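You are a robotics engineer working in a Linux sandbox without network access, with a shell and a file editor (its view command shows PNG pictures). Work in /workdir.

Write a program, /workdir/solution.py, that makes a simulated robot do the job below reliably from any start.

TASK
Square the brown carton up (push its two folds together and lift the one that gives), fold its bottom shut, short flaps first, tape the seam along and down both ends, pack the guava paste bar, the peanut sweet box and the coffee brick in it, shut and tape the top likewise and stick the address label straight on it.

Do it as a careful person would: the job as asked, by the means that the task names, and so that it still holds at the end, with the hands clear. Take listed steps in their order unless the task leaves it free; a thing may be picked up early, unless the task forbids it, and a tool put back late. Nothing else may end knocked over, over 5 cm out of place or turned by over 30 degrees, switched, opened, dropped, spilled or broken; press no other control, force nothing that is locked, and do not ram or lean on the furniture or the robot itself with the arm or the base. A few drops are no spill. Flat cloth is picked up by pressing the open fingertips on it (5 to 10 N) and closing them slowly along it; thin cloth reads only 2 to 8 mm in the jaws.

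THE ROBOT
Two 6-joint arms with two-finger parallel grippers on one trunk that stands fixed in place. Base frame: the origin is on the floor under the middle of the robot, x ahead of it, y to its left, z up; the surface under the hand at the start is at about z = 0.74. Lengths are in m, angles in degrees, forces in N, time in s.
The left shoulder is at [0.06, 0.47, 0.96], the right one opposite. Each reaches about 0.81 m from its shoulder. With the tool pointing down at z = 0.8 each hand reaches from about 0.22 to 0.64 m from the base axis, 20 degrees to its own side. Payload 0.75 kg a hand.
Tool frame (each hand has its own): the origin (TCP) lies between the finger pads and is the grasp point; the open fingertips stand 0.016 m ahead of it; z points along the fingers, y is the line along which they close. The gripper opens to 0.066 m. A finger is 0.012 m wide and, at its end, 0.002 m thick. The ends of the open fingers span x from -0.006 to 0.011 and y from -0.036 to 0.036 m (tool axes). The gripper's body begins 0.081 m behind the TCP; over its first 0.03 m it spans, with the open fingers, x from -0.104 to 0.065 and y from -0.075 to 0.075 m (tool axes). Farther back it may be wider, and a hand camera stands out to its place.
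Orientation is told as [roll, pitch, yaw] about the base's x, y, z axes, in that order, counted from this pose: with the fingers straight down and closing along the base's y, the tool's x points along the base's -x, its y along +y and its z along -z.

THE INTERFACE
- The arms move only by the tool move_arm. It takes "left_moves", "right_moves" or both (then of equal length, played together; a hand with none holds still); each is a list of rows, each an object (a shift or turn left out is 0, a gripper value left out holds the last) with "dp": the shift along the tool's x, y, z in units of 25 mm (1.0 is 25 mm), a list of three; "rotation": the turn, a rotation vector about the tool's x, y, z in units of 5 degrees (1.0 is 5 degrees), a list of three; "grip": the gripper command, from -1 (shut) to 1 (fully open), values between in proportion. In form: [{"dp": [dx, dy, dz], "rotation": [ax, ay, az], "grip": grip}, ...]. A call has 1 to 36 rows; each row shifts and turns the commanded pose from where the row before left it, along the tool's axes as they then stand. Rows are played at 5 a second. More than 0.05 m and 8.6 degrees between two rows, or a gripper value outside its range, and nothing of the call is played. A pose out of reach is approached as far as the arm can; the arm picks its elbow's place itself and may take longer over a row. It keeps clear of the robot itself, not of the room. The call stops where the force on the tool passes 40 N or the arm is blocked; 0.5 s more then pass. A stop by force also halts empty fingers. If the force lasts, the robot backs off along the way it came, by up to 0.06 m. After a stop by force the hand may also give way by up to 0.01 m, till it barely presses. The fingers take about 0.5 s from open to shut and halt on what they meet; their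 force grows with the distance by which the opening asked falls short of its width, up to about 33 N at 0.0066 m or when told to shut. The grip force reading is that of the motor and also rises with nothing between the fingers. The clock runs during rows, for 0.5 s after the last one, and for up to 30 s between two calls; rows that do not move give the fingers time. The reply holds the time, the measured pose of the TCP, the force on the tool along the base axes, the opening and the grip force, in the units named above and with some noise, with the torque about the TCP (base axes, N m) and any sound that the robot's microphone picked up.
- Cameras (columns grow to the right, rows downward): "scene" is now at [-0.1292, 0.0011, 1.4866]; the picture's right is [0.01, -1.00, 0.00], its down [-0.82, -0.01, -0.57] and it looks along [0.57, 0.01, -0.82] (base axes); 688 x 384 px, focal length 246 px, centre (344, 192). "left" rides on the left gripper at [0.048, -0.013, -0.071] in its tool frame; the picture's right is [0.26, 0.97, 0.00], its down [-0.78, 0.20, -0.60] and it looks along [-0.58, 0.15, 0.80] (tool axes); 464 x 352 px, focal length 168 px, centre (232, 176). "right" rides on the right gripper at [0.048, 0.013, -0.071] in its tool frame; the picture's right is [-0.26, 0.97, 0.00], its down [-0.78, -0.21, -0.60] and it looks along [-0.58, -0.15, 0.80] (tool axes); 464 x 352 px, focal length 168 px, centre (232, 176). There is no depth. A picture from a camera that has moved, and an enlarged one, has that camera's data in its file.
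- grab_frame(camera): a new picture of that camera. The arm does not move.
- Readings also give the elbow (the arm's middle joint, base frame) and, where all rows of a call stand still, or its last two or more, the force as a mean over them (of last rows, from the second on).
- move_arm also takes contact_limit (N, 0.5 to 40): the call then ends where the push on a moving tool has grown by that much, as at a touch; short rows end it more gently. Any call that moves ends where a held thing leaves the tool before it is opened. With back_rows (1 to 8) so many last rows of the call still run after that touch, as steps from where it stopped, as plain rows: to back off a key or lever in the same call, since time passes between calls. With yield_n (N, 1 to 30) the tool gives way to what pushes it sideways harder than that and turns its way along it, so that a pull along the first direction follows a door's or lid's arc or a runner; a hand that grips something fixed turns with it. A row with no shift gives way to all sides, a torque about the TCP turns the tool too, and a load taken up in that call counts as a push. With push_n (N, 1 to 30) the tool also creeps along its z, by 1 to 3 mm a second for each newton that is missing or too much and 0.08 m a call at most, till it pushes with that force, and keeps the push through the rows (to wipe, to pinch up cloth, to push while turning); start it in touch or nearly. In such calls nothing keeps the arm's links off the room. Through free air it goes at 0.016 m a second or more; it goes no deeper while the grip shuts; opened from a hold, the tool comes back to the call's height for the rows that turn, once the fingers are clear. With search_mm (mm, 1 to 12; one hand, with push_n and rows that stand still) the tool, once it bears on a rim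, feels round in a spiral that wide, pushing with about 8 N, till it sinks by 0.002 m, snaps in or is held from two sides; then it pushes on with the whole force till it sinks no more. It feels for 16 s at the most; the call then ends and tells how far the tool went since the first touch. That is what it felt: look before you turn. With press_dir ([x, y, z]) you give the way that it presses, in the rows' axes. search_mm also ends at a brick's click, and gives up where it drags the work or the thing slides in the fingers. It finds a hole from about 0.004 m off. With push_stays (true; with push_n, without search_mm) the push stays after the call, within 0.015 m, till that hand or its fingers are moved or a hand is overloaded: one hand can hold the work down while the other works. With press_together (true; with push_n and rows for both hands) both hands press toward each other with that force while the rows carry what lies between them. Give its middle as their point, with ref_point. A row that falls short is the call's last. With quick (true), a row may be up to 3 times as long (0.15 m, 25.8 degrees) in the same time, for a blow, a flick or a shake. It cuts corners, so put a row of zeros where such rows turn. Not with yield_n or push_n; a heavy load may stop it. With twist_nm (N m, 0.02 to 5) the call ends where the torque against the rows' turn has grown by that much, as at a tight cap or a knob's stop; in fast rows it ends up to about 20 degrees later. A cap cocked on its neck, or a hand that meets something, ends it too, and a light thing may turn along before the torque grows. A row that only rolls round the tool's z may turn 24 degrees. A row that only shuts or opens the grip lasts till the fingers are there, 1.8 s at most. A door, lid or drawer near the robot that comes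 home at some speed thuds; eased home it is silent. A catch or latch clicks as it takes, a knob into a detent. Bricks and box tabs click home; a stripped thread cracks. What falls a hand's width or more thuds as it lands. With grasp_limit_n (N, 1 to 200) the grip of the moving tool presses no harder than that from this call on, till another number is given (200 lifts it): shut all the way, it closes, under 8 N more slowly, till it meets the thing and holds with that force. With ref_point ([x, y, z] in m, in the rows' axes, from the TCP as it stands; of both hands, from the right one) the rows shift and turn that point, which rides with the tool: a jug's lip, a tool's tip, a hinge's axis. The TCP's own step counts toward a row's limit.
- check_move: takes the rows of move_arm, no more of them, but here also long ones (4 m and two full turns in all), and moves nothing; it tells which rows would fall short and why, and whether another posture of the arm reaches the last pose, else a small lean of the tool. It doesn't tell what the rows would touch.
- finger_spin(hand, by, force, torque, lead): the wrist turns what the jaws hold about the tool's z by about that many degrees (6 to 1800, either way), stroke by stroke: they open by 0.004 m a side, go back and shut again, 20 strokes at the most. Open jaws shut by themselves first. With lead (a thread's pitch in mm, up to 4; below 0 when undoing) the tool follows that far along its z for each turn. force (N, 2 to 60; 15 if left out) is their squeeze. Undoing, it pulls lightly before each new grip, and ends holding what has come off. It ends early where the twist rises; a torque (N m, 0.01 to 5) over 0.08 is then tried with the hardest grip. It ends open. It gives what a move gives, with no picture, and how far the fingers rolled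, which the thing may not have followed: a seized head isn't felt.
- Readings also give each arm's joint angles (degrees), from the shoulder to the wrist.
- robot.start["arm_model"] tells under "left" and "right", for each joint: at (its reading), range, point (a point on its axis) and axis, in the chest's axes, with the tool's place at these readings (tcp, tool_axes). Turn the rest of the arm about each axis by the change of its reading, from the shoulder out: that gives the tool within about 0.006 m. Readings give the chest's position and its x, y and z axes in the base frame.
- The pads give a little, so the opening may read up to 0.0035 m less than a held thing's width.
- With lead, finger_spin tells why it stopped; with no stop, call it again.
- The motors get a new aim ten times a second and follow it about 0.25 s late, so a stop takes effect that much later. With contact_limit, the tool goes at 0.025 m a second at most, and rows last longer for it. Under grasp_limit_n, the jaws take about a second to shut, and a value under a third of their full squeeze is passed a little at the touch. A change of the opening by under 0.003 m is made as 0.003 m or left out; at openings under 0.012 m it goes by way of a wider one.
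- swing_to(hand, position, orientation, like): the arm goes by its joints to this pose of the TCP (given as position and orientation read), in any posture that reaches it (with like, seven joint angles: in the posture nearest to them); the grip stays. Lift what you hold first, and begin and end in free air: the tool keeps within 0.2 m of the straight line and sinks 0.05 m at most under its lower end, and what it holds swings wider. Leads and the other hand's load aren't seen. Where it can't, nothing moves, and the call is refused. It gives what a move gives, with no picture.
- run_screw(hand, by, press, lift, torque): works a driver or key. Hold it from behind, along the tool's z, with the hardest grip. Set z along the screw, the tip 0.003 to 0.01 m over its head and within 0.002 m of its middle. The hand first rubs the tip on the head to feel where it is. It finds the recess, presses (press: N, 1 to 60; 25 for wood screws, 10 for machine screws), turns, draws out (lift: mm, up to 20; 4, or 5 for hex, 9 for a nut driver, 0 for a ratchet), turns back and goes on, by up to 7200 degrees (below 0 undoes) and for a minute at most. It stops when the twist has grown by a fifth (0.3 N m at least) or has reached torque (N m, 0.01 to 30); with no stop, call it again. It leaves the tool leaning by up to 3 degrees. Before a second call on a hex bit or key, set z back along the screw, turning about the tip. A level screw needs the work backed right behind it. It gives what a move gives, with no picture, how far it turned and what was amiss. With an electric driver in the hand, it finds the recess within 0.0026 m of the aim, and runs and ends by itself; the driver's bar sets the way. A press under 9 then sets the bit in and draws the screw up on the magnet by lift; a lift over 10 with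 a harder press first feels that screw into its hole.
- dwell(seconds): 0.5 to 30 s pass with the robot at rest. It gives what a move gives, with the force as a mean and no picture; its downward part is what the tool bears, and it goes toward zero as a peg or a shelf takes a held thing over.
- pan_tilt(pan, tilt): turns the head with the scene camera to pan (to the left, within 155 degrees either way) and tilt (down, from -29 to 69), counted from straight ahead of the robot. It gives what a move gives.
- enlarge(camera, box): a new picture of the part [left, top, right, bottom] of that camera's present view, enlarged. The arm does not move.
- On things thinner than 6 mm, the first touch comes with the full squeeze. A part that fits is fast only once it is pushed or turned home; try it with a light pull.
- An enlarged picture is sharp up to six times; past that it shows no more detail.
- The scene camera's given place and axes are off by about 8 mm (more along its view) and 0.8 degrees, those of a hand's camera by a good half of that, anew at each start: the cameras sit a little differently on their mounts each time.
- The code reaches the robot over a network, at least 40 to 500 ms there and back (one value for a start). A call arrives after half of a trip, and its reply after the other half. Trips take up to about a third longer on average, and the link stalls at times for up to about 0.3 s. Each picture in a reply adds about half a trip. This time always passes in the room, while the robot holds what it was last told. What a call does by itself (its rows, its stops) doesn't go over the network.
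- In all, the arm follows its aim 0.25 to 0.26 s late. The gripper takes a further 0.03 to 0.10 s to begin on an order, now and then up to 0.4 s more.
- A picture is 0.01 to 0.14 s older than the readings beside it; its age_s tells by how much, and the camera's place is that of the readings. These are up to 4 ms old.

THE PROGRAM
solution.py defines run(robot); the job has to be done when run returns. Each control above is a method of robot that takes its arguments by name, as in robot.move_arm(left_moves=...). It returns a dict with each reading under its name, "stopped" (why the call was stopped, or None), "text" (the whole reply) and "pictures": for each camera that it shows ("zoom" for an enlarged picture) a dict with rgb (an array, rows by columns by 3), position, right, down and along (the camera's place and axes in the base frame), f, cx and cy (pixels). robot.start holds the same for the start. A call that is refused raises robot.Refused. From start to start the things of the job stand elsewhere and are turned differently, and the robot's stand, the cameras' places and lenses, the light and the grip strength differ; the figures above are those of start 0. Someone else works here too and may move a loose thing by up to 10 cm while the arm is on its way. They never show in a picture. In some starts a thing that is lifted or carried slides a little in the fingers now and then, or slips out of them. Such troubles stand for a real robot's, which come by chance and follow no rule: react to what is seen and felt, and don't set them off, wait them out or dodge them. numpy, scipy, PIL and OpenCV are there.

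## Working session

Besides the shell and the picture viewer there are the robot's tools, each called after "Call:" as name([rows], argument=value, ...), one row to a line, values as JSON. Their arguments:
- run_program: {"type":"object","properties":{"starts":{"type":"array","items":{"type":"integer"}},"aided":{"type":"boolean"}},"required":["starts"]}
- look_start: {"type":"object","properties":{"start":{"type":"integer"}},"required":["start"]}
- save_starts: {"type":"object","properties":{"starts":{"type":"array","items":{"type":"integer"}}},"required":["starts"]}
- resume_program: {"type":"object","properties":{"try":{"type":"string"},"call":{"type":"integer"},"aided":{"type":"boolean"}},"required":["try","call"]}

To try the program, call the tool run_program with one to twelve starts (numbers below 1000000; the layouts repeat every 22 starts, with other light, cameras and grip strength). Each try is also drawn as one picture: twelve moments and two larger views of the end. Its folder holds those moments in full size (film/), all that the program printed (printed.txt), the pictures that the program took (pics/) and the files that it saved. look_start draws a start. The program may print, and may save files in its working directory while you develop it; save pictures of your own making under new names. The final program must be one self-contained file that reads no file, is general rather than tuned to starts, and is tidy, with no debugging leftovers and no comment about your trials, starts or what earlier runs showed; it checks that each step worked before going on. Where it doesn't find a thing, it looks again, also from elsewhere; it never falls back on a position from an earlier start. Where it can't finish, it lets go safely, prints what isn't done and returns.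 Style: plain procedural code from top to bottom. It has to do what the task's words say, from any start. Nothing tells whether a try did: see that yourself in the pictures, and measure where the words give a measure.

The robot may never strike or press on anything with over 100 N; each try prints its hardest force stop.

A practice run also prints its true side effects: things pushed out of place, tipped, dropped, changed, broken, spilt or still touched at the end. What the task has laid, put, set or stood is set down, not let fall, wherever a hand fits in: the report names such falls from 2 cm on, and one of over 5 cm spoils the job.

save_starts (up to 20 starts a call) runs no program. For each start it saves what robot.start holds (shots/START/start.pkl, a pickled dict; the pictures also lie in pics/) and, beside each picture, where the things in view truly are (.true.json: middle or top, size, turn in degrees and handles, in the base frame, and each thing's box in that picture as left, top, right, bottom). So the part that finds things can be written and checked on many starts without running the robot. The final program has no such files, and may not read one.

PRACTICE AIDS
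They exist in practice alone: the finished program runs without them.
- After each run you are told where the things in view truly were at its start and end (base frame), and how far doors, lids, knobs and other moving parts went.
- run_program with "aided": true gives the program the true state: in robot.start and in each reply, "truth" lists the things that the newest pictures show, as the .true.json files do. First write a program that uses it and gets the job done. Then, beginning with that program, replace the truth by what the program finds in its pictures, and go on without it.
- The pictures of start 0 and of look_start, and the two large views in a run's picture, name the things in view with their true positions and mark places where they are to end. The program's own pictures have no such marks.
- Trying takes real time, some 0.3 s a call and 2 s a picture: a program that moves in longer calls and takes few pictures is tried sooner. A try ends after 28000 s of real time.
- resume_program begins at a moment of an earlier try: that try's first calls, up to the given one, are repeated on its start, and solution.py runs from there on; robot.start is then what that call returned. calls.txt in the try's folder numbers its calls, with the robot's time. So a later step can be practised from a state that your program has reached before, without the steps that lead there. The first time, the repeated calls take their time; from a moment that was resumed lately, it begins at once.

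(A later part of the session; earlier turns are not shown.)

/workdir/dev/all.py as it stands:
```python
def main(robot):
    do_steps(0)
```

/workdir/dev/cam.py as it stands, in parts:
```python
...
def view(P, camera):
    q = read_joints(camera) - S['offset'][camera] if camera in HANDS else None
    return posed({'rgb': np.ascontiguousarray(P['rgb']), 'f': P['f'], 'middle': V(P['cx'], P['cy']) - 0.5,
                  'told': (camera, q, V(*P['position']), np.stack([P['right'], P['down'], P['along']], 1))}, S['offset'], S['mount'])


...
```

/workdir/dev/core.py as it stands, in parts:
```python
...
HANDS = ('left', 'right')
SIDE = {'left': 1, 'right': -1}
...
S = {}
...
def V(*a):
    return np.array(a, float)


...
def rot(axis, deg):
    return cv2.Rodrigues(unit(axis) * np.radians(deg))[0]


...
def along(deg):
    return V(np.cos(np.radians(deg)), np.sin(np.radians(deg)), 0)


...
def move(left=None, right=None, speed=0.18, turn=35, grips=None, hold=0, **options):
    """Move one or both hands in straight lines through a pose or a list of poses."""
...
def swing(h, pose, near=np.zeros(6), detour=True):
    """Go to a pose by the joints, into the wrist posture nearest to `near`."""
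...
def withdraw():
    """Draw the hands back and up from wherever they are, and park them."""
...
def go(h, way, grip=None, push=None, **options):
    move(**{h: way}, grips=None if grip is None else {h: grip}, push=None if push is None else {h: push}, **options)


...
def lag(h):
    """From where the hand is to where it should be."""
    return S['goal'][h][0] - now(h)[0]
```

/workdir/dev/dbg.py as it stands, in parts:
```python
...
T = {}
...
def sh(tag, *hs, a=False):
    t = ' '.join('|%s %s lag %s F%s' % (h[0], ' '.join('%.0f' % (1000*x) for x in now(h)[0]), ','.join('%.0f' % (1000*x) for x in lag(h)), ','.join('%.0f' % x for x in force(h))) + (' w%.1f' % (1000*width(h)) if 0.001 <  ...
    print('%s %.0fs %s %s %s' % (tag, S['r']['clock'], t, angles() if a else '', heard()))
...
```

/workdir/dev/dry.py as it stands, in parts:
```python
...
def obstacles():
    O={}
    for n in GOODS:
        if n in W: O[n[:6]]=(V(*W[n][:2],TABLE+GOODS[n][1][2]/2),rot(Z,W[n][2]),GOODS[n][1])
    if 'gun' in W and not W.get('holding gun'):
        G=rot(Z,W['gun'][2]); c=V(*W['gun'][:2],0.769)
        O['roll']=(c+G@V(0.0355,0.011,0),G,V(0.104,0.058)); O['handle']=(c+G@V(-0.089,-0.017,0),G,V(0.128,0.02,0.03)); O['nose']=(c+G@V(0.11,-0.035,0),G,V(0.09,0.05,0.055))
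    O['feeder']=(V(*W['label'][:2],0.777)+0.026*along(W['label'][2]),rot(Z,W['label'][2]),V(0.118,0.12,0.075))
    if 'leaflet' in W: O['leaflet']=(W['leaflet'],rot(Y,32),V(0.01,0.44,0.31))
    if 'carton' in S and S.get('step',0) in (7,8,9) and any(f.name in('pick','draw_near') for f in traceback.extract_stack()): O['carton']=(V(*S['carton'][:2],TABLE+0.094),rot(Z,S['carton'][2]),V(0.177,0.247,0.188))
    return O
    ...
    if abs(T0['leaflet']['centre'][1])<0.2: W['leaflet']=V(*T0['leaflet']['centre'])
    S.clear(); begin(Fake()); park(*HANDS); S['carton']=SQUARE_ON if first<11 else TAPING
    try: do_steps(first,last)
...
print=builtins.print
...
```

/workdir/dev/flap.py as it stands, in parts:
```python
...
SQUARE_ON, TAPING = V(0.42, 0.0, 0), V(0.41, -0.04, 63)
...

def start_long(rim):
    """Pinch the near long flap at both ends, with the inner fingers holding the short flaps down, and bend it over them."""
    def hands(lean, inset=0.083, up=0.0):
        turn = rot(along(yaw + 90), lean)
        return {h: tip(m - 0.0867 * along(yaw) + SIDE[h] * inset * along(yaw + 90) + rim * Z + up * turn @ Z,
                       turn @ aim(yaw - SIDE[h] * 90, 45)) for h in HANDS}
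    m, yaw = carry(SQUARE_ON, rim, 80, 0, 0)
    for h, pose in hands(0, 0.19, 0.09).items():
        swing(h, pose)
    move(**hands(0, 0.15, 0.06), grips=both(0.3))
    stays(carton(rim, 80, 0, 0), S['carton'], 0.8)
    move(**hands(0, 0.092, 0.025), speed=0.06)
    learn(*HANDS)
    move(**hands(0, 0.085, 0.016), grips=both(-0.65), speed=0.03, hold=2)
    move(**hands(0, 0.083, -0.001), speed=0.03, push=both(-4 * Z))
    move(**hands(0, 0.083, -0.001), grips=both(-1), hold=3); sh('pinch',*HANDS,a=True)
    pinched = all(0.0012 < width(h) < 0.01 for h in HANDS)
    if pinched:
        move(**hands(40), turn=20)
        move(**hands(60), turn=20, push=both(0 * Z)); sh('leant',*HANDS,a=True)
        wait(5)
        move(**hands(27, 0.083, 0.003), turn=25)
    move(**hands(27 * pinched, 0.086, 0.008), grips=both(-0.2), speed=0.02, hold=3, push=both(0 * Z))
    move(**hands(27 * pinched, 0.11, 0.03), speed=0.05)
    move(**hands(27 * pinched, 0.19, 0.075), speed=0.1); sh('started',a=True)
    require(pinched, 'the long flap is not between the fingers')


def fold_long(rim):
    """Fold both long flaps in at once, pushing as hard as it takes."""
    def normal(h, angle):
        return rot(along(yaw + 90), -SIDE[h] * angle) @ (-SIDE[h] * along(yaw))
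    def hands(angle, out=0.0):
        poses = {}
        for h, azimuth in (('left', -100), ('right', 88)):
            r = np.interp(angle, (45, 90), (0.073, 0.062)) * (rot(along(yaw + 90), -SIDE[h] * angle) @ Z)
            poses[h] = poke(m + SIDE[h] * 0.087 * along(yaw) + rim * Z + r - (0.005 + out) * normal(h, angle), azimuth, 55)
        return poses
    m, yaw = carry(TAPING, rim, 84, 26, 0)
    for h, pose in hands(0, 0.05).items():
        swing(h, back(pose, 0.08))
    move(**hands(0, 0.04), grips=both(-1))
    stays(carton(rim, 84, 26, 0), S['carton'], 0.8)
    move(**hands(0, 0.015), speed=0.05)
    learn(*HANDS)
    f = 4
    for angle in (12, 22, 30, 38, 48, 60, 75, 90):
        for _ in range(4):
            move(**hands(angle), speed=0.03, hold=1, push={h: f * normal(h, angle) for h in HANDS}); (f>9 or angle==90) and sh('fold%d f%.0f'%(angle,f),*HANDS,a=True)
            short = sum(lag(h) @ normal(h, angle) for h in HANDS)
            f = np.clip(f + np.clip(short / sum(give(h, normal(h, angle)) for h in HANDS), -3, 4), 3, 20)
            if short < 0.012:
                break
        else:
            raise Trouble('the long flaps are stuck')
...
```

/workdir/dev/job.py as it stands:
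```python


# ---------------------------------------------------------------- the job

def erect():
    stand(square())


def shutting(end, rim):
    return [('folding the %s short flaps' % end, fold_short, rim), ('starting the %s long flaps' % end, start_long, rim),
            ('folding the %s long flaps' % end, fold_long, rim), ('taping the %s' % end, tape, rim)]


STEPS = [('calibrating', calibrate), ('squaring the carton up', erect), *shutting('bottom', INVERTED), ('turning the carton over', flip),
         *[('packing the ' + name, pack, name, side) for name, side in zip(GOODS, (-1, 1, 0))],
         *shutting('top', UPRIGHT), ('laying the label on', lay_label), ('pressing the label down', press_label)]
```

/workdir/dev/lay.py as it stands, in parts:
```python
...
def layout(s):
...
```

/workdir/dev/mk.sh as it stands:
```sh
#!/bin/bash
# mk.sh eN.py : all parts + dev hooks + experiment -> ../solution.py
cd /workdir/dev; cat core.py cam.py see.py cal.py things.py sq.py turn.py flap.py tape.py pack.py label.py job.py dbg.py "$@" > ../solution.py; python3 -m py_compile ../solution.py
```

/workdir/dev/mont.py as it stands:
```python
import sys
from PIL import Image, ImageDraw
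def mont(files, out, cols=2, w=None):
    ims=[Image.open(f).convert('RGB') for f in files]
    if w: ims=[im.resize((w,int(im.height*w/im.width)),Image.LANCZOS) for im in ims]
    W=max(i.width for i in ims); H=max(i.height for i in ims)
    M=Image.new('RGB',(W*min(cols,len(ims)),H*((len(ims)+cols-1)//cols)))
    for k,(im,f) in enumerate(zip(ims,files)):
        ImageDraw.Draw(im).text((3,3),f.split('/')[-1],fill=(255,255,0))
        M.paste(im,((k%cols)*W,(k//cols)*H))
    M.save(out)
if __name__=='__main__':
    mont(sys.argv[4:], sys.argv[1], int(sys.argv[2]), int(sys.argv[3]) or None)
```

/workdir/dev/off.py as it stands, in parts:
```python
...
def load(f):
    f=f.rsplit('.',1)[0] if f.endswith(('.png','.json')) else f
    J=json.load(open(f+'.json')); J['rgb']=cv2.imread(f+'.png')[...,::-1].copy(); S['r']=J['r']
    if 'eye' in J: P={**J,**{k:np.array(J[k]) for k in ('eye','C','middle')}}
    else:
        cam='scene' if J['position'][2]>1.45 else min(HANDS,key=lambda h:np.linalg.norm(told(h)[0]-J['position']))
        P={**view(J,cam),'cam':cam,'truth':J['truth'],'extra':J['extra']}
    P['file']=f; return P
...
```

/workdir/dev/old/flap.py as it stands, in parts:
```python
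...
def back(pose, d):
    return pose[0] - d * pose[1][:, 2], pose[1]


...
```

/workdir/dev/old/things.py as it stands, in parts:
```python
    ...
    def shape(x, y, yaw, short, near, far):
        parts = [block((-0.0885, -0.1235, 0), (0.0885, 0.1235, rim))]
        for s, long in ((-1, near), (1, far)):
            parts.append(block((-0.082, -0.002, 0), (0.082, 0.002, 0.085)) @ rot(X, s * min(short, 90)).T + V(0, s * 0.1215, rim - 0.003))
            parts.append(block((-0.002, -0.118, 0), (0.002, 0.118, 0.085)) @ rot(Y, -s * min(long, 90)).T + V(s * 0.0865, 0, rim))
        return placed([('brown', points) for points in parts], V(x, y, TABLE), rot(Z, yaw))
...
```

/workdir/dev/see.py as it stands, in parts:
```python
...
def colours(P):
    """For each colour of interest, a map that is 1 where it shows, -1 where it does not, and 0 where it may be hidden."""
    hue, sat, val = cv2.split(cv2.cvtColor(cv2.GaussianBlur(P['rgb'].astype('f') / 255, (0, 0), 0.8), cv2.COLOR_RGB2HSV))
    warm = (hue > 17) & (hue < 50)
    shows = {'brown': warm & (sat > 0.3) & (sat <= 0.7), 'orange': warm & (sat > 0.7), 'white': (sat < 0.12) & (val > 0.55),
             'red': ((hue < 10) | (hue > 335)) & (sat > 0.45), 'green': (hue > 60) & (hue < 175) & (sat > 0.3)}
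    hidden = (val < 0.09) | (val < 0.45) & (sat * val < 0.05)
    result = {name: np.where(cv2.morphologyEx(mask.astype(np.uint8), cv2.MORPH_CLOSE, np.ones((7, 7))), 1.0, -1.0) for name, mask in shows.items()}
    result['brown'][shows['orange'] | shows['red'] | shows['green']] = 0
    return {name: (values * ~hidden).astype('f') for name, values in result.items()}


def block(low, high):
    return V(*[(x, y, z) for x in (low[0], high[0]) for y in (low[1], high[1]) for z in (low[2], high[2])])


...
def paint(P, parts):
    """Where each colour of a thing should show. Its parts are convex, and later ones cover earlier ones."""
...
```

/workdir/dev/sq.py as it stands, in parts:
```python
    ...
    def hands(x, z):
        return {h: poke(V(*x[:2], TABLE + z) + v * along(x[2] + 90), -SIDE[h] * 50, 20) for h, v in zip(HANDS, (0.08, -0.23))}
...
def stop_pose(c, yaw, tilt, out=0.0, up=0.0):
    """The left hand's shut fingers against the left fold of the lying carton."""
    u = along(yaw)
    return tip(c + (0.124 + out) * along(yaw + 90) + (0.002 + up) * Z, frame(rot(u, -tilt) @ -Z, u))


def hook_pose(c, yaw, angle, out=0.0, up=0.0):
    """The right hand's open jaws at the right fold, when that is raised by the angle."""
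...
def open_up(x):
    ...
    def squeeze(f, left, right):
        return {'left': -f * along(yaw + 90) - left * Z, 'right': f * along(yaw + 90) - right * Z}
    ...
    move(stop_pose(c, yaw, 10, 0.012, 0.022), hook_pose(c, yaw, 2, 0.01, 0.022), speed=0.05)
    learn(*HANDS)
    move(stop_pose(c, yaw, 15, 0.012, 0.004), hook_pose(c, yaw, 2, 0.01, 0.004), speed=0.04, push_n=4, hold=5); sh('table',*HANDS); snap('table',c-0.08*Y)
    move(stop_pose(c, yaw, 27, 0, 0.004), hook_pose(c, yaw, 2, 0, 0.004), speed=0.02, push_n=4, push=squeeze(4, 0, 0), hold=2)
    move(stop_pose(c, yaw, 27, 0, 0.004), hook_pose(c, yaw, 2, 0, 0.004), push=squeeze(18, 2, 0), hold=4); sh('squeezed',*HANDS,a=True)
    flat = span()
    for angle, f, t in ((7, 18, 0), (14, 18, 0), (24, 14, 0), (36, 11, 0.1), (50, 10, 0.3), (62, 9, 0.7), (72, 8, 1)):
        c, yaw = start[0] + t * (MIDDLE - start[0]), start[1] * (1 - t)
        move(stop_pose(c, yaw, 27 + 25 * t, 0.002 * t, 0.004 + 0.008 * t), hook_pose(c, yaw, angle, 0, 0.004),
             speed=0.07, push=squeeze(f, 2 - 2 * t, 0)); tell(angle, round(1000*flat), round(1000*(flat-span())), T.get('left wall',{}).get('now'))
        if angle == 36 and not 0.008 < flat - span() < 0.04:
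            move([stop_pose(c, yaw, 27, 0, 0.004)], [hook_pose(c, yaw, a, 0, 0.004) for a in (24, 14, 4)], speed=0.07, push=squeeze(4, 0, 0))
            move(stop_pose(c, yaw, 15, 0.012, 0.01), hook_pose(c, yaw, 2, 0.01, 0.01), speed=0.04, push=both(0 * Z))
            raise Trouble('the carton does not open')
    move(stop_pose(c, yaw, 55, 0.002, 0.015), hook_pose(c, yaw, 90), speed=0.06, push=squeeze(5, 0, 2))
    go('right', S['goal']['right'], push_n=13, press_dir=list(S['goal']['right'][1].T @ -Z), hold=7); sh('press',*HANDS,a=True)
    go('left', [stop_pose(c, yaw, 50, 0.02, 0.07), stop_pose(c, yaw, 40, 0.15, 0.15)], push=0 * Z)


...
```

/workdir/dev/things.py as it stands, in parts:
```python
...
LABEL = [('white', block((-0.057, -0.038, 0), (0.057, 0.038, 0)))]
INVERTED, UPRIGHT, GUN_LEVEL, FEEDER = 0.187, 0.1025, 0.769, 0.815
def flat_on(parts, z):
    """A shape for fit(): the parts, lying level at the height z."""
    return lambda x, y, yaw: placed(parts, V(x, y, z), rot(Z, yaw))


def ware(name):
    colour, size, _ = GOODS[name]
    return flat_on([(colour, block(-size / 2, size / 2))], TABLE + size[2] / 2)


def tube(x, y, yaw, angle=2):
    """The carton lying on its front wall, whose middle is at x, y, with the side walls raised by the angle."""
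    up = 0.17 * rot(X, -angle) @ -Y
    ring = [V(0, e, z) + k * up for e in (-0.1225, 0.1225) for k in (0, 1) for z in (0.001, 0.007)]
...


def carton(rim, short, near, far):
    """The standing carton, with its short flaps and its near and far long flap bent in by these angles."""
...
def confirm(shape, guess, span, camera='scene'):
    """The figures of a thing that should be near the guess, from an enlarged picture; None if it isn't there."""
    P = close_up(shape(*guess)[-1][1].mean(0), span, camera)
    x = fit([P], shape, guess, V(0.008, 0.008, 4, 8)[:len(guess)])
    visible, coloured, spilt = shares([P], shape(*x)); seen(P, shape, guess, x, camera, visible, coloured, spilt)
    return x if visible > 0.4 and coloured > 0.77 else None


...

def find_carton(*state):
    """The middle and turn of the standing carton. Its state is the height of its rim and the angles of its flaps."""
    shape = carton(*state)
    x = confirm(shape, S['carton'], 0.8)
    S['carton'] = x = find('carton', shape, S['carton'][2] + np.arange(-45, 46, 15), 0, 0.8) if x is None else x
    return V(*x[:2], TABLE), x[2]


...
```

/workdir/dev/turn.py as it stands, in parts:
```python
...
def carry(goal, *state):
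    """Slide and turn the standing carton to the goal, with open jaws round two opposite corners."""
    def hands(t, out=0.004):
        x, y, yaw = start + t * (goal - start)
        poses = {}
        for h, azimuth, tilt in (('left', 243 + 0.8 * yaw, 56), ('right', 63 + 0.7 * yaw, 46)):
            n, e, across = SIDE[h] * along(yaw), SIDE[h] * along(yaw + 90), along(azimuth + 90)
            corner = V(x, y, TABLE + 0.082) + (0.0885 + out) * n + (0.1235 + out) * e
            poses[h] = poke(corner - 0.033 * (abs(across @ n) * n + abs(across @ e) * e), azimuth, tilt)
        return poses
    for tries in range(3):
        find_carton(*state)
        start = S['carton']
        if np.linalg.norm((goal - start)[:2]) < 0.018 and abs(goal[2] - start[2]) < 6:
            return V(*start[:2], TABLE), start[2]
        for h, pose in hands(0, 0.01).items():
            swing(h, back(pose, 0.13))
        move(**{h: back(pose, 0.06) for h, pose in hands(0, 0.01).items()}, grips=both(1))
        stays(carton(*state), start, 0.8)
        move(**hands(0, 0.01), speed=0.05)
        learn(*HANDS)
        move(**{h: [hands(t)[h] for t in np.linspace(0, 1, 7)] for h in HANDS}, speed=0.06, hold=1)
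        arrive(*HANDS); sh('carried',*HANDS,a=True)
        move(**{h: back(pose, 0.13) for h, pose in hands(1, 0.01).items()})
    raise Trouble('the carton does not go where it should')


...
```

```bash
cd /workdir/dev; for s in 5 3; do echo == $s; grep -v '^sightings' ../runs/101_start$s/log.txt | cut -c1-200 | sed -n '1,200p' | grep -v 'seen \(red\|orange\|green\)' ; done; echo; grep -v '^sightings' ../runs/101_start8/log.txt | tail -22 | cut -c1-200
```

```text
== 5
STEP 0 #0 0s calibrating 
STEP 1 #38 56s squaring the carton up 
   seen brown1 scene [387 150   1] moved [33  1 -9] vis 0.99 col 0.97 spilt 0.00
   seen brown1 scene [388 151   1] moved [1 1 0] vis 0.99 col 0.97 spilt 0.00
   room [0.388 0.151 1.174] [0.033 0.046] [0.388 0.151 1.174] [0.033 0.046]
   seen brown1 scene [388 151   1] moved [0 0 0] vis 0.99 col 0.98 spilt 0.00
table 68s |l 387 292 758 lag -2,-1,3 F2,-1,4 |r 419 -147 766 lag 1,-1,5 F-2,-2,9  
squeezed 71s |l 382 285 759 lag 3,-3,1 F5,14,-1 |r 421 -132 766 lag -1,-6,5 F-4,-21,11  in[338, 154, 829] -89.0 
   7 418 1 5.3
   14 418 2 12.3
   24 418 8 22.0
   36 418 25 36.5
   50 418 71 56.4
   62 418 87 65.8
   72 418 98 71.8
press 83s |l 418 146 762 lag 2,-8,4 F-1,5,-2 |r 426 -90 917 lag -10,-11,-2 F-1,-3,15 lw=93 in[367, 7, 834] -91.0 
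over 97s |r 421 23 878 lag 3,4,7 F-2,-4,6 lw=135 in[361, 3, 828] -91.0 
   seen brown1 scene [403  -9  -1  91] moved [ 3 -3 -1  1] vis 0.98 col 0.99 spilt 0.01
   seen brown1 scene [403 -11  -1  91] moved [ 0 -1  0  0] vis 0.98 col 0.99 spilt 0.01
square 102s  lw=91 in[355, -11, 828] -91.0 
   seen brown1 scene [403 -11  -1  91] moved [0 0 0 0] vis 0.98 col 0.99 spilt 0.01
clamp 118s |l 415 132 869 lag -10,-1,-1 F1,13,4 w58.4 |r 410 -146 866 lag -9,0,2 F-2,-14,5 w58.4  br[410, -9, 742] -91.0 
clamp 119s |l 409 132 891 lag -4,-0,2 F6,12,-8 w59.1 |r 404 -146 889 lag -3,-1,5 F6,-12,-8 w59.1  br[403, -9, 764] -91.0 
clamp 125s |l 462 142 900 lag -2,1,1 F-6,14,4 w59.1 |r 462 -136 896 lag -2,0,5 F-6,-12,2 w59.1 lw=88 in[419, 2, 944] -89.0 
clamp 127s |l 464 142 875 lag -4,-0,-1 F-6,14,5 w59.1 |r 464 -136 874 lag -4,-0,-0 F-4,-13,6 w58.7  in[422, 2, 921] -89.0 
   seen brown5 scene [421   3   0] moved [1 3 0] vis 0.98 col 0.98 spilt 0.02
STEP 2 #95 130s folding the bottom short flaps [ 0.4211  0.0026 -0.439 ]
   seen brown5 scene [421   3   0] moved [0 0 0] vis 0.98 col 0.98 spilt 0.02
   seen brown5 scene [422   3   0] moved [1 0 0] vis 0.98 col 0.98 spilt 0.02
short 153s |l 420 90 908 lag 1,6,-3 F7,-13,9 |r 419 -88 906 lag 1,-3,-0 F2,7,8 lbf=141 rbf=140 lw=88 in[414, 0, 921] -90.0 
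shorts 156s  lbf=87 rbf=84 lw=88 in[415, 1, 921] -90.0 
STEP 3 #106 156s starting the bottom long flaps [ 0.4207  0.0026 -0.3312]
   seen brown5 scene [422  -1  -1] moved [ 1 -3 -1] vis 0.99 col 0.98 spilt 0.03
   seen brown5 scene [421  -1  -1] moved [-1  0  0] vis 0.99 col 0.98 spilt 0.03
pinch 166s |l 334 97 936 lag 2,-2,1 F3,-1,8 w2.6 |r 332 -93 935 lag 1,0,2 F1,0,7 w2.6 lbf=100 rbf=95 lw=88 in[418, -1, 921] -91.0 
leant 170s |l 351 95 943 lag -5,-0,-10 F-5,4,16 w2.3 |r 348 -95 942 lag -5,2,-9 F-2,-3,16 w2.3 fbf=53 lbf=110 rbf=110 in[418, -3, 924] -91.0 
started 182s  fbf=27 lbf=86 rbf=84 in[429, -1, 921] -92.0 
STEP 4 #122 182s folding the bottom long flaps [ 0.4215 -0.0005 -0.9449]
   seen brown5 scene [431   0  -2] moved [10  0 -1] vis 0.99 col 0.98 spilt 0.02
   seen brown5 scene [431   0  -2] moved [0 0 0] vis 0.99 col 0.98 spilt 0.03
carried 197s |l 339 80 832 lag 1,0,-1 F-0,0,2 |r 474 -159 832 lag 0,-1,0 F-4,-2,1 lbf=86 rbf=83 in[404, -41, 921] -29.0 
   seen brown5 scene [398 -25 -16] moved [-34 -25 -14] vis 0.95 col 0.83 spilt 0.13
  !reach left [0.5555 0.1419 0.8838] [-18.  73.  16. -54. 108. 102.]
[('left hand out of reach, approached as far as the arm can', 'row 2 (row 2: joint 2 at its end (1 is at the shoulder); short by 0.011 m and 0.0 degrees)')]
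  stop: left hand out of reach, approached as far as the arm can
TROUBLE #137 206s a move was cut short (left hand out of reach, approached as far as the arm can) | fold_long:976 carry:866
at 206s |l 518 134 858 lag 0,0,0 F14,-5,-2 |r 267 -163 880 lag 0,0,0 F-3,-3,1  
ABORT step 4 SystemExit('trouble') 
== 3
STEP 0 #0 0s calibrating 
STEP 1 #38 69s squaring the carton up 
   seen brown1 scene [436 112  -5] moved [28  5 -5] vis 0.99 col 0.97 spilt 0.00
   seen brown1 scene [436 112  -5] moved [0 0 0] vis 0.99 col 0.97 spilt 0.00
   room [ 0.436  0.112 -5.016] [0.057 0.07 ] [ 0.436  0.112 -5.016] [0.057 0.07 ]
   seen brown1 scene [436 112  -5] moved [0 0 0] vis 0.99 col 0.97 spilt 0.00
table 88s |l 450 251 757 lag -2,0,4 F2,-2,7 |r 436 -189 767 lag 0,1,4 F-2,-0,8  
squeezed 92s |l 452 245 758 lag -4,-3,1 F4,19,4 |r 438 -175 768 lag -1,-3,3 F-11,-25,16  in[387, 120, 829] -95.0 
   7 420 0 4.0
   14 420 1 10.9
   24 420 6 20.4
   36 420 22 34.3
   50 420 72 57.3
   62 420 86 65.2
   72 420 98 71.6
press 107s |l 420 138 762 lag 0,0,4 F2,2,-2 |r 421 -87 918 lag -5,-13,-3 F0,-2,13 lw=99 in[365, -4, 835] -89.0 
over 121s |r 420 23 881 lag -1,5,4 F-1,-5,5 lw=135 in[369, 7, 828] -89.0 
   seen brown1 scene [412   0   2  92] moved [ 6 -5  2  2] vis 0.97 col 0.99 spilt 0.10
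   seen brown1 scene [412   0   2  92] moved [0 0 0 0] vis 0.97 col 0.99 spilt 0.10
square 128s  lw=92 in[365, -3, 828] -89.0 
   seen brown1 scene [412   0   2  92] moved [0 0 0 0] vis 0.97 col 0.99 spilt 0.11
clamp 146s |l 419 144 868 lag -11,-1,0 F-2,15,6 w58.8 |r 425 -137 868 lag -9,2,1 F-3,-15,6 w58.4  br[420, 1, 742] -89.0 
clamp 148s |l 413 144 891 lag -5,-0,3 F5,11,-7 w59.6 |r 419 -136 890 lag -4,2,3 F6,-12,-8 w59.0  br[414, 2, 764] -89.0 
clamp 154s |l 460 143 899 lag 0,-0,2 F-8,12,4 w59.6 |r 460 -137 900 lag -0,1,1 F-6,-12,4 w58.8 lw=89 in[417, 4, 944] -90.0 
clamp 157s |l 463 144 876 lag -3,-1,-2 F-6,12,6 w59.6 |r 462 -136 876 lag -2,1,-2 F-8,-13,7 w59.0  in[420, 3, 921] -90.0 
   seen brown5 scene [421   3   0] moved [1 3 0] vis 0.99 col 0.98 spilt 0.05
STEP 2 #95 160s folding the bottom short flaps [ 0.421   0.0034 -0.0528]
   seen brown5 scene [421   4   1] moved [0 0 1] vis 0.99 col 0.99 spilt 0.05
   seen brown5 scene [421   4   0] moved [-1  0  0] vis 0.99 col 0.99 spilt 0.05
short 186s |l 417 93 904 lag 4,5,1 F-3,-4,4 |r 417 -84 905 lag 6,-6,1 F-0,8,4 lbf=141 rbf=140 lw=89 in[413, 4, 921] -90.0 
shorts 189s  lbf=84 rbf=84 lw=89 in[414, 4, 921] -90.0 
STEP 3 #106 189s starting the bottom long flaps [0.4214 0.0039 0.5092]
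   seen brown5 scene [420   4   0] moved [-1  1  0] vis 0.99 col 0.98 spilt 0.08
   seen brown5 scene [421   5   0] moved [1 0 0] vis 0.99 col 0.98 spilt 0.08
pinch 202s |l 332 98 937 lag 1,-0,0 F-1,0,6 w2.7 |r 333 -90 935 lag 2,-0,2 F0,-1,7 w2.7 lbf=96 rbf=98 lw=89 in[416, 4, 921] -90.0 
leant 206s |l 348 97 943 lag -6,1,-10 F-4,4,14 w2.5 |r 349 -89 943 lag -6,-1,-11 F-4,-3,15 w2.3 fbf=52 lbf=109 rbf=109 lw=89 in[416, 4, 924] -90.0 
started 220s  fbf=26 lbf=85 rbf=84 in[428, 2, 921] -90.0 
STEP 4 #122 220s folding the bottom long flaps [0.4202 0.0044 0.3817]
   seen brown5 scene [431   4   1] moved [11  0  0] vis 0.99 col 0.99 spilt 0.10
   seen brown5 scene [431   4   1] moved [0 0 0] vis 0.99 col 0.99 spilt 0.10
carried 237s |l 341 80 832 lag -0,-0,-2 F0,-2,3 |r 474 -160 832 lag 0,-0,0 F-4,-2,0 fbf=26 lbf=85 rbf=84 in[407, -42, 921] -29.0 
   seen brown5 scene [421 -19  17] moved [-11 -23  16] vis 0.95 col 0.83 spilt 0.20
   seen brown5 scene [413 -42  63] moved [ -8 -23  46] vis 0.94 col 0.98 spilt 0.07
TROUBLE #138 245s something was moved while the hand was on its way | fold_long:976 carry:867 stays:676
at 245s |l 467 174 864 lag 2,0,1 F1,0,3 |r 370 -202 878 lag 2,-0,-4 F-4,-3,2  
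   seen brown5 scene [413 -42  63] moved [ -7 -23  46] vis 0.95 col 0.98 spilt 0.08
   seen brown5 scene [414 -42  63] moved [0 0 0] vis 0.95 col 0.98 spilt 0.07
fold48 f10 271s |l 412 -10 984 lag 20,13,4 F1,1,3 |r 393 -85 987 lag 3,-3,1 F-7,-6,1 bbf=3 fbf=43 lbf=88 rbf=86 ftf=3 in[366, -103, 921] -25.0 
fold90 f5 276s |l 427 -6 938 lag 0,-1,3 F2,-1,3 |r 397 -74 945 lag 4,-3,-4 F2,3,9 fbf=78 ftf=8 in[360, -115, 923] -25.0 
longs 293s  fbf=47 rbf=86 in[363, -109, 921] -25.0 
STEP 5 #163 293s taping the bottom [ 0.4135 -0.042  62.5955]
   seen brown5 scene [ 371 -108   65] moved [-43 -66   3] vis 0.93 col 0.96 spilt 0.23
   seen brown5 scene [ 371 -107   65] moved [1 0 0] vis 0.93 col 0.96 spilt 0.22
carried 311s |l 341 81 833 lag -1,-1,-2 F-3,2,3 |r 474 -161 831 lag 1,1,2 F5,1,1 fbf=46 lbf=89 rbf=85 lw=88 in[400, -48, 921] -22.0 
   seen brown5 scene [430 -31  10] moved [ 59  77 -55] vis 0.94 col 0.88 spilt 0.30
   seen brown5 scene [431 -31  11] moved [1 0 0] vis 0.94 col 0.88 spilt 0.30
carried 330s |l 339 80 830 lag 2,-1,1 F-2,3,4 |r 473 -161 828 lag 1,1,4 F6,2,-3 fbf=46 lbf=89 rbf=85 lw=88 in[402, -42, 921] -2.0 
   seen brown5 scene [426 -31  11] moved [-4  0  0] vis 0.91 col 0.75 spilt 0.30
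   seen brown5 scene [410 -39  89] moved [ 2  5 34] vis 0.91 col 0.97 spilt 0.06
   seen brown5 scene [410 -39  89] moved [0 0 0] vis 0.91 col 0.97 spilt 0.06
  !reach right [ 0.5611 -0.1848  0.8988] [  16.   69.   16.   45.  107. -100.]
   seen brown5 scene [410 -39  89] moved [0 0 0] vis 0.91 col 0.97 spilt 0.07
carried 348s |l 342 80 830 lag -2,-0,1 F-1,2,1 |r 476 -163 833 lag -2,3,-1 F11,0,-4 fbf=46 lbf=89 rbf=85 lw=88 in[407, -39, 921] -21.0 
TROUBLE #199 350s the carton does not go where it should | tape:1160 carry:873
at 350s |l 301 190 904 lag -6,-3,-1 F4,-3,-4 |r 496 -249 921 lag 9,-8,2 F1,0,-5  
ABORT step 5 SystemExit('trouble') 

   seen orange1 scene [590 359  16] moved [ 3 -1  1] vis 0.98 col 0.90 spilt 0.00
   seen orange1 scene [590 359  15] moved [ 0 -1 -1] vis 0.98 col 0.90 spilt 0.00
   seen green1 scene [453 430  65] moved [0 2 5] vis 0.93 col 0.95 spilt 0.00
   seen green1 scene [454 430  65] moved [0 0 0] vis 0.93 col 0.95 spilt 0.00
   seen brown1 scene [478 157  -4] moved [24  3 -4] vis 0.98 col 0.99 spilt 0.00
   seen brown1 scene [477 157  -4] moved [-1  1  0] vis 0.98 col 0.99 spilt 0.00
   room [ 0.477  0.157 -3.592] [0.014 0.024] [ 0.477  0.157 -3.592] [0.014 0.024]
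   seen brown1 scene [477 156  -3] moved [ 0 -2  0] vis 0.98 col 0.99 spilt 0.00
table 72s |l 487 297 759 lag -1,0,2 F2,-1,6 |r 483 -144 768 lag 1,1,3 F2,2,7  
squeezed 75s |l 488 294 760 lag -2,-6,-0 F4,20,2 |r 484 -126 768 lag 1,-7,3 F-6,-21,14  in[424, 168, 829] -93.0 
   7 420 1 4.5
   14 420 2 11.2
   24 420 8 21.0
   36 420 23 34.4
   50 420 75 57.6
   62 420 89 65.2
   72 420 98 70.8
press 88s |l 422 151 759 lag -2,-12,7 F0,9,-2 |r 442 -111 917 lag -26,10,-2 F2,-11,14 ftf=4 lw=81 in[374, 13, 838] -89.0 
  stop: row 3 (left hand): passed its limit at 40 N 
TROUBLE #72 90s a move was cut short (stopped in row 3 (left hand): the force on the tool passed its limit at 40 N (the readings are from after the stop)) | erect:1342 square:808 open_up:788
at 90s |l 410 166 761 lag 0,0,0 F-4,3,2 |r 436 -104 916 lag -20,3,-1 F2,-1,0  
ABORT step 1 SystemExit('trouble') 
```

```bash
cd /workdir/runs/101_start8 && ls . film pics | head -60 | tr '\n' ' '; tail -8 calls.txt | cut -c1-220; python3 /workdir/dev/mont.py /tmp/m.png 2 760 s0*.png $(ls film/* | tail -4)
```

```text
.: calls.txt film film.png log.txt pics printed.txt s01_table.json s01_table.png s02_trouble.json s02_trouble.png solution.py  film: 00_0s.png 01_10s.png 02_23s.png 03_29s.png 04_41s.png 05_56s.png 06_59s.png 07_60s.png 08_67s.png 09_74s.png 10_85s.png 11_90s.png  pics: 000_left.json 000_left.png 000_right.json 000_right.png 000_scene.json 000_scene.png 004_left.json 004_left.png 005_right.json 005_right.png 006_scene.json 006_scene.png 007_zoom.json 007_zoom.png 010_zoom.json 010_zoom.png 011_zoom.json 011_zoom.png 016_zoom.json 016_zoom.png 017_zoom.json 017_zoom.png 021_zoom.json 021_zoom.png 022_zoom.json 022_zoom.png 026_zoom.json 026_zoom.png 027_zoom.json 027_zoom.png 030_zoom.json 030_zoom.png 66 80.0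 s move_arm
67 81.5 s move_arm
68 83.1 s move_arm
69 84.7 s move_arm
70 86.1 s move_arm
71 88.4 s move_arm
72 89.6 s move_arm
73 89.8 s enlarge
```

View /tmp/m.png

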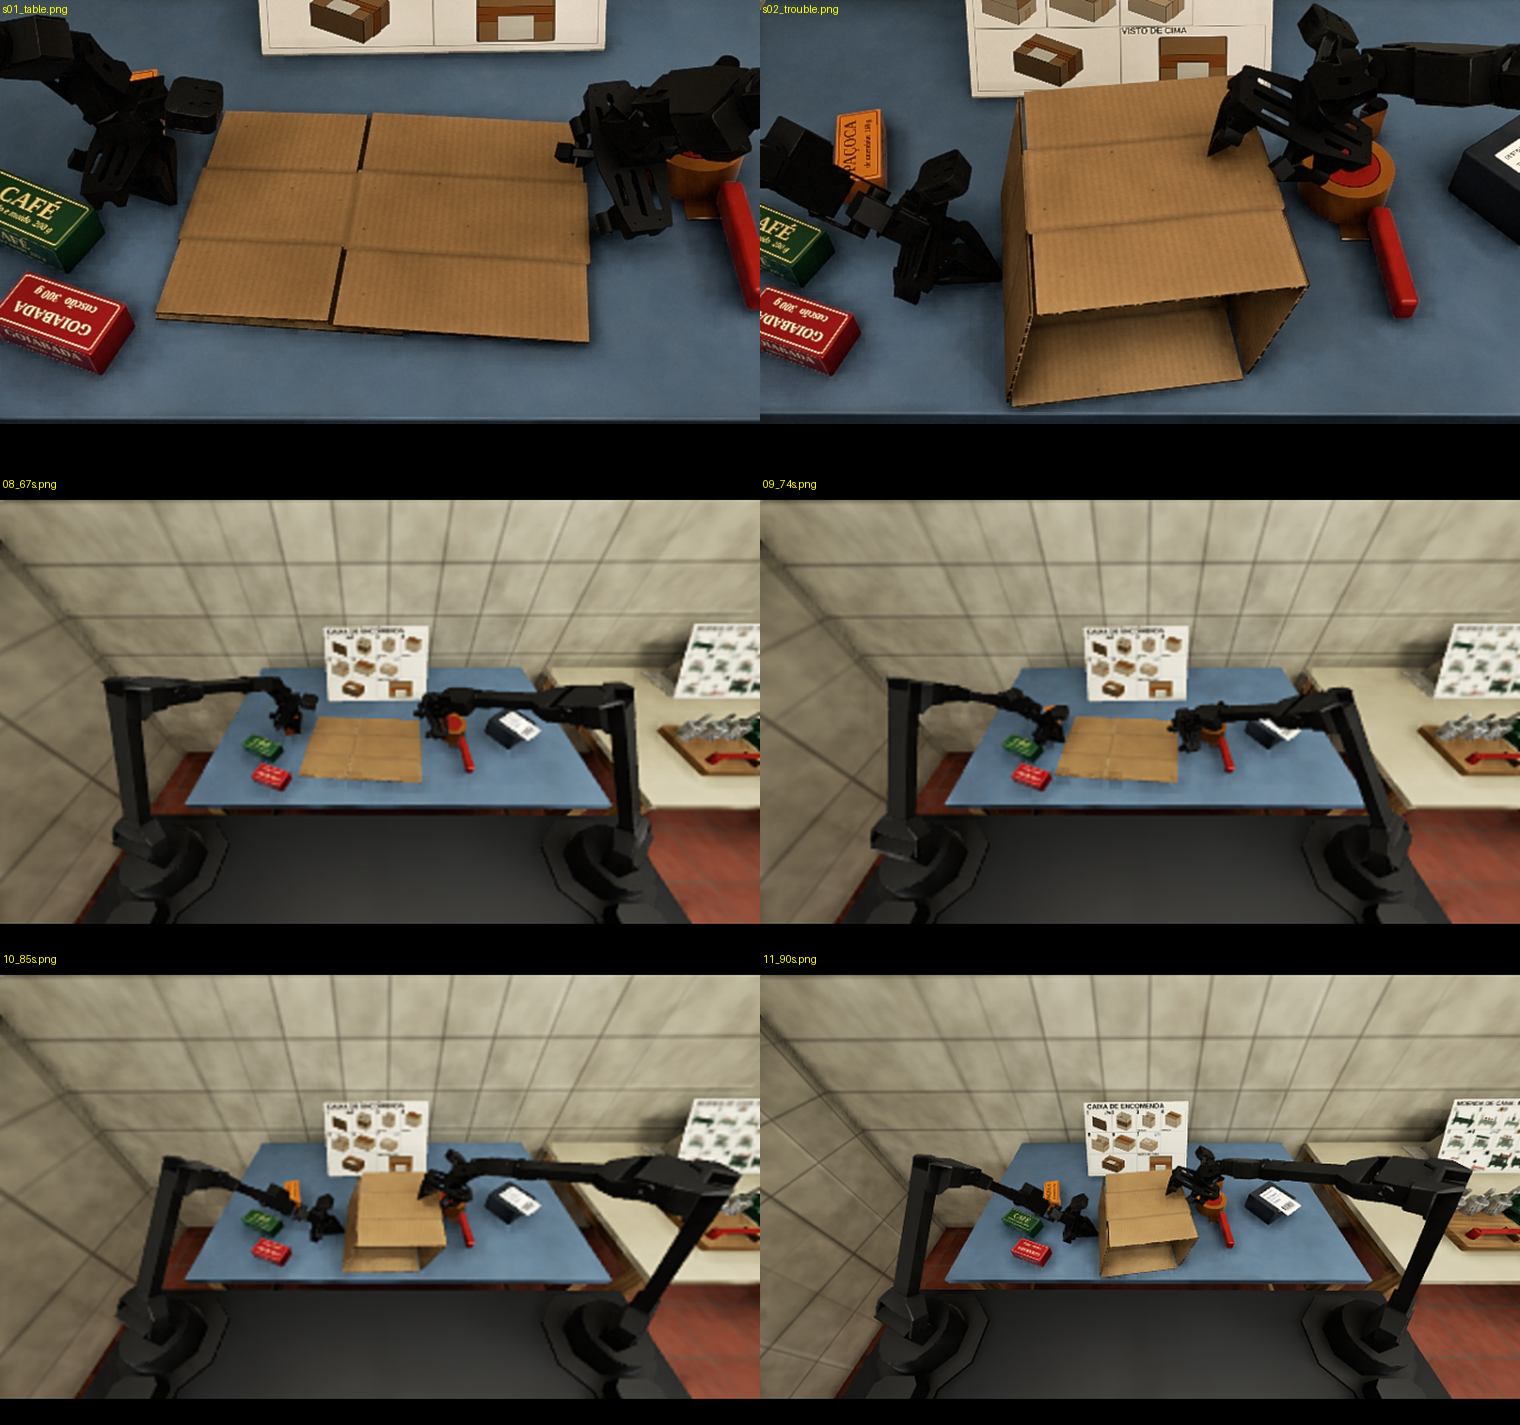

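```bash
cd /workdir/dev
python3 - <<'E'
s=open('sq.py').read()
s=s.replace('''        move(stop_pose(c, yaw, 27 + 25 * t, 0.002 * t, 0.004 + 0.008 * t), hook_pose''','''        up = np.interp(angle, (36, 62), (0, 0.03))
        move(stop_pose(c, yaw, 27 + 25 * t, 0.002 * t - up / np.tan(np.radians(angle)), 0.004 + up), hook_pose''')
s=s.replace('''    move(stop_pose(c, yaw, 55, 0.002, 0.015), hook_pose(c, yaw, 90), speed=0.06, push=squeeze(5, 0, 2))
''','''    for f in (5, 7, 9, 11):
        move(stop_pose(c, yaw, 55, 0.002, 0.034), hook_pose(c, yaw, 90), speed=0.06, push=squeeze(f, 0, 2)); sh('upright%d'%f,*HANDS,a=True)
        if (lag('right') - lag('left')) @ Y < 0:
            break
''')
s=s.replace("go('left', [stop_pose(c, yaw, 50, 0.02, 0.07), stop_pose(c, yaw, 40, 0.15, 0.15)], push=0 * Z)","go('left', [stop_pose(c, yaw, 55, 0.02, 0.04), stop_pose(c, yaw, 50, 0.04, 0.09), stop_pose(c, yaw, 40, 0.15, 0.15)], push=0 * Z)")
open('sq.py','w').write(s)
s=open('turn.py').read()
s=s.replace('''        move(**{h: back(pose, 0.13) for h, pose in hands(1, 0.01).items()})
''','''        move(**{h: back(pose, 0.13) for h, pose in hands(1, 0.01).items()})
        S['carton'] = goal
''')
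open('turn.py','w').write(s)
s=open('flap.py').read()
a=s.index('def start_long'); b=s.index('def fold_long')
t=s[a:b]
t=t.replace('def start_long(rim):','def start_long(rim, side):').replace('Pinch the near long flap at both ends,','Pinch the near (-1) or far (1) long flap at both ends,').replace('with the inner fingers holding the short flaps down, and bend it over them','and bend it over the short flaps, which the inner fingers hold down')
t=t.replace("turn = rot(along(yaw + 90), lean)","turn = rot(along(yaw + 90), -side * lean)").replace("m - 0.0867 * along(yaw)","m + side * 0.0867 * along(yaw)")
t=t.replace("    m, yaw = carry(SQUARE_ON, rim, 80, 0, 0)","    state = rim, 80, 0, 13 - 13 * side\n    m, yaw = carry(SQUARE_ON, *state)").replace("carton(rim, 80, 0, 0)","carton(*state)")
s=s[:a]+t+s[b:].replace("rim, 84, 26, 0","rim, 84, 26, 26").replace("hands(0, 0.05)","hands(20, 0.06)").replace("hands(0, 0.04)","hands(20, 0.05)").replace("hands(0, 0.015)","hands(20, 0.012)").replace("(12, 22, 30, 38, 48, 60, 75, 90)","(30, 38, 48, 60, 75, 90)")
open('flap.py','w').write(s)
s=open('job.py').read()
s=s.replace("('starting the %s long flaps' % end, start_long, rim),\n            ","*[('starting a %s long flap' % end, start_long, rim, side) for side in (1, -1)],\n            ")
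open('job.py','w').write(s)
s=open('things.py').read()
s=s.replace("coloured > 0.77","coloured > (0.92 if shape(*x)[0][0] == 'brown' else 0.77)")
open('things.py','w').write(s)
s=open('see.py').read()
s=s.replace("[shows['orange'] | shows['red'] | shows['green']] = 0","[shows['orange'] | shows['red'] | shows['green'] | shows['white']] = 0")
open('see.py','w').write(s)
s=open('dry.py').read()
s=s.replace("in (7,8,9)","in (8,9,10)").replace("first<11","first<14")
open('dry.py','w').write(s)
E
./mk.sh all.py; python3 dry.py 1 99 5 11 15 2>/dev/null | cut -c1-700
cat > k27.py <<'E'
exec(open('off.py').read()); exec(open('lay.py').read())
for s in sorted(map(int,os.listdir('../shots'))):
    st=pickle.load(open(f'../shots/{s}/start.pkl','rb')); S['r']=st; P=view(st['pictures']['scene'],'scene'); T=layout(s%22)
    hsv=cv2.cvtColor(P['rgb'].astype('f')/255,cv2.COLOR_RGB2HSV); out=[]
    def med(parts,q=50,er=3):
        m=cv2.erode(list(paint(P,parts).values())[0],np.ones((er,er)))>0; m&=hsv[...,2]>0.25
        if m.sum()<5: return None
        return P['rgb'][m].astype('f')/255
    def f(px,bright=False):
        if px is None: return '      -       '
        if bright: px=px[px.sum(1)>=np.percentile(px.sum(1),70)]
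        h=cv2.cvtColor(np.median(px,0)[None,None].astype('f'),cv2.COLOR_RGB2HSV)[0,0]; return '%3.0f %.2f %.2f'%tuple(h)
    l=T['address label']; c,y=T['c']; p=T['peanut sweet box']
    print('%4d'%s,'label',f(med(flat_on(LABEL,FEEDER)(*l['centre'][:2],l['yaw']+90)),1),'| carton',f(med(tube(*c[:2],y),er=9)),'| peanut',f(med(ware('peanut sweet box')(*p['centre'][:2],p['yaw']))),'| table',f(med([('t',block((0.56,-0.15,0.74),(0.6,0.15,0.741)))],er=1)))
E
python3 k27.py
```

```text
COMMON
  lay_gun:1080 r-table -6
  start_long:962 l m=-13 q=[ -34   33  103 -120   23  185] dq4=12 | r m=-13 q=[  34   33  103  120   23 -185] dq4=12
  start_long:965 l m=-56 q=[ -36   35  109 -154   32  228] dq4=15 | r m=-56 q=[  36   35  109  154   32 -228] dq4=15
  start_long:963 l m=-64 q=[ -37   36  110 -160   37  236] dq4=10 | r m=-64 q=[  37   36  110  160   37 -236] dq4=10
  start_long:965 l m=-41 q=[ -36   23  108 -141   21  213] dq4=18 | r m=-41 q=[  36   23  108  141   21 -213] dq4=18
  lay_gun:1081 r-table 1
  lay_gun:1078 r-table -6
  start_long:963 l m=-54 q=[ -37   24  110 -152   25  226] dq4=15 | r m=-54 q=[  37   24  110  152   25 -226] dq4=15
5 drawn coffee spare 20
11 slide [ 0.438  0.095 -9.   ] -> [ 0.375  0.095 -5.   ]
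15 slide [0.45 0.11 0.  ] -> [0.39 0.12 5.  ]
   0 label   0 0.00 1.00 | carton  31 0.49 0.75 | peanut  25 0.63 0.65 | table  31 0.49 0.73
   1 label 210 0.01 0.96 | carton  35 0.52 0.70 | peanut  26 0.79 0.63 | table  35 0.52 0.71
   2 label   0 0.00 1.00 | carton  31 0.53 0.68 | peanut  24 0.72 0.65 | table 212 0.31 0.51
   3 label   0 0.00 1.00 | carton  35 0.46 0.78 | peanut  26 0.72 0.69 | table  22 0.26 0.68
   4 label  60 0.01 1.00 | carton  33 0.56 0.68 | peanut  29 0.76 0.79 | table 204 0.24 0.49
   5 label   0 0.00 1.00 | carton  33 0.45 0.76 | peanut  29 0.73 0.74 | table 212 0.34 0.64
   6 label   0 0.00 1.00 | carton  36 0.43 0.77 | peanut  27 0.59 0.65 | table  36 0.42 0.76
   7 label   0 0.00 1.00 | carton  40 0.44 0.86 | peanut  36 0.72 0.82 | table  37 0.43 0.82
   8 label   0 0.00 1.00 | carton  31 0.58 0.71 | peanut  25 0.77 0.74 | table  32 0.57 0.68
   9 label  30 0.03 1.00 | carton  31 0.50 0.62 | peanut  24 0.66 0.58 | table  31 0.50 0.60
  10 label  28 0.14 0.26 | carton  33 0.54 0.77 | peanut  28 0.50 0.46 | table  30 0.54 0.73
  11 label  60 0.01 0.98 | carton  40 0.44 0.85 | peanut  36 0.73 0.84 | table 107 0.08 0.66
  12 label   0 0.00 1.00 | carton  39 0.43 0.77 | peanut  28 0.65 0.60 | table  74 0.11 0.61
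  13 label 210 0.06 0.27 | carton  37 0.44 0.64 | peanut  36 0.69 0.75 | table  33 0.32 0.59
  14 label 180 0.00 0.90 | carton  37 0.43 0.72 | peanut  36 0.71 0.71 | table  38 0.42 0.72
  15 label   0 0.00 1.00 | carton  35 0.42 0.86 | peanut  29 0.53 0.73 | table  34 0.45 0.82
  16 label   0 0.00 1.00 | carton  38 0.45 0.78 | peanut  32 0.56 0.60 | table  37 0.48 0.73
  17 label   0 0.00 1.00 | carton  32 0.49 0.74 | peanut  23 0.65 0.68 | table  31 0.49 0.70
  18 label   0 0.00 1.00 | carton  35 0.48 0.70 | peanut  28 0.66 0.50 | table 208 0.29 0.55
  19 label  30 0.01 1.00 | carton  34 0.48 0.73 | peanut  30 0.75 0.71 | table  34 0.49 0.72
  20 label   0 0.00 1.00 | carton  35 0.53 0.59 | peanut  33 0.76 0.68 | table  34 0.49 0.56
  21 label  30 0.02 0.98 | carton  38 0.44 0.82 | peanut  37 0.73 0.75 | table  38 0.43 0.82
```

```bash
cd /workdir/dev && python3 - <<'E'
s=open('flap.py').read()
s=s.replace('''    for h, pose in hands(0, 0.19, 0.09).items():
        swing(h, pose)''','''    for h, pose in hands(0, 0.21, 0.12).items():
        swing(h, pose, V(0, 0, 0, 60 * side * SIDE[h], 0, 0))''')
s=s.replace('''speed=0.1); sh('started',a=True)
''','''speed=0.1); sh('started',a=True)
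    withdraw()
''')
open('flap.py','w').write(s)
E
./mk.sh all.py; python3 dry.py 1 99 5 11 15 2>/dev/null | cut -c1-700
```

```text
COMMON
  lay_gun:1079 r-table -6
  lay_gun:1082 r-table 1
  lay_gun:1081 r-table -6
5 drawn coffee spare 20
11 slide [ 0.438  0.095 -9.   ] -> [ 0.375  0.095 -5.   ]
15 slide [0.45 0.11 0.  ] -> [0.39 0.12 5.  ]
```

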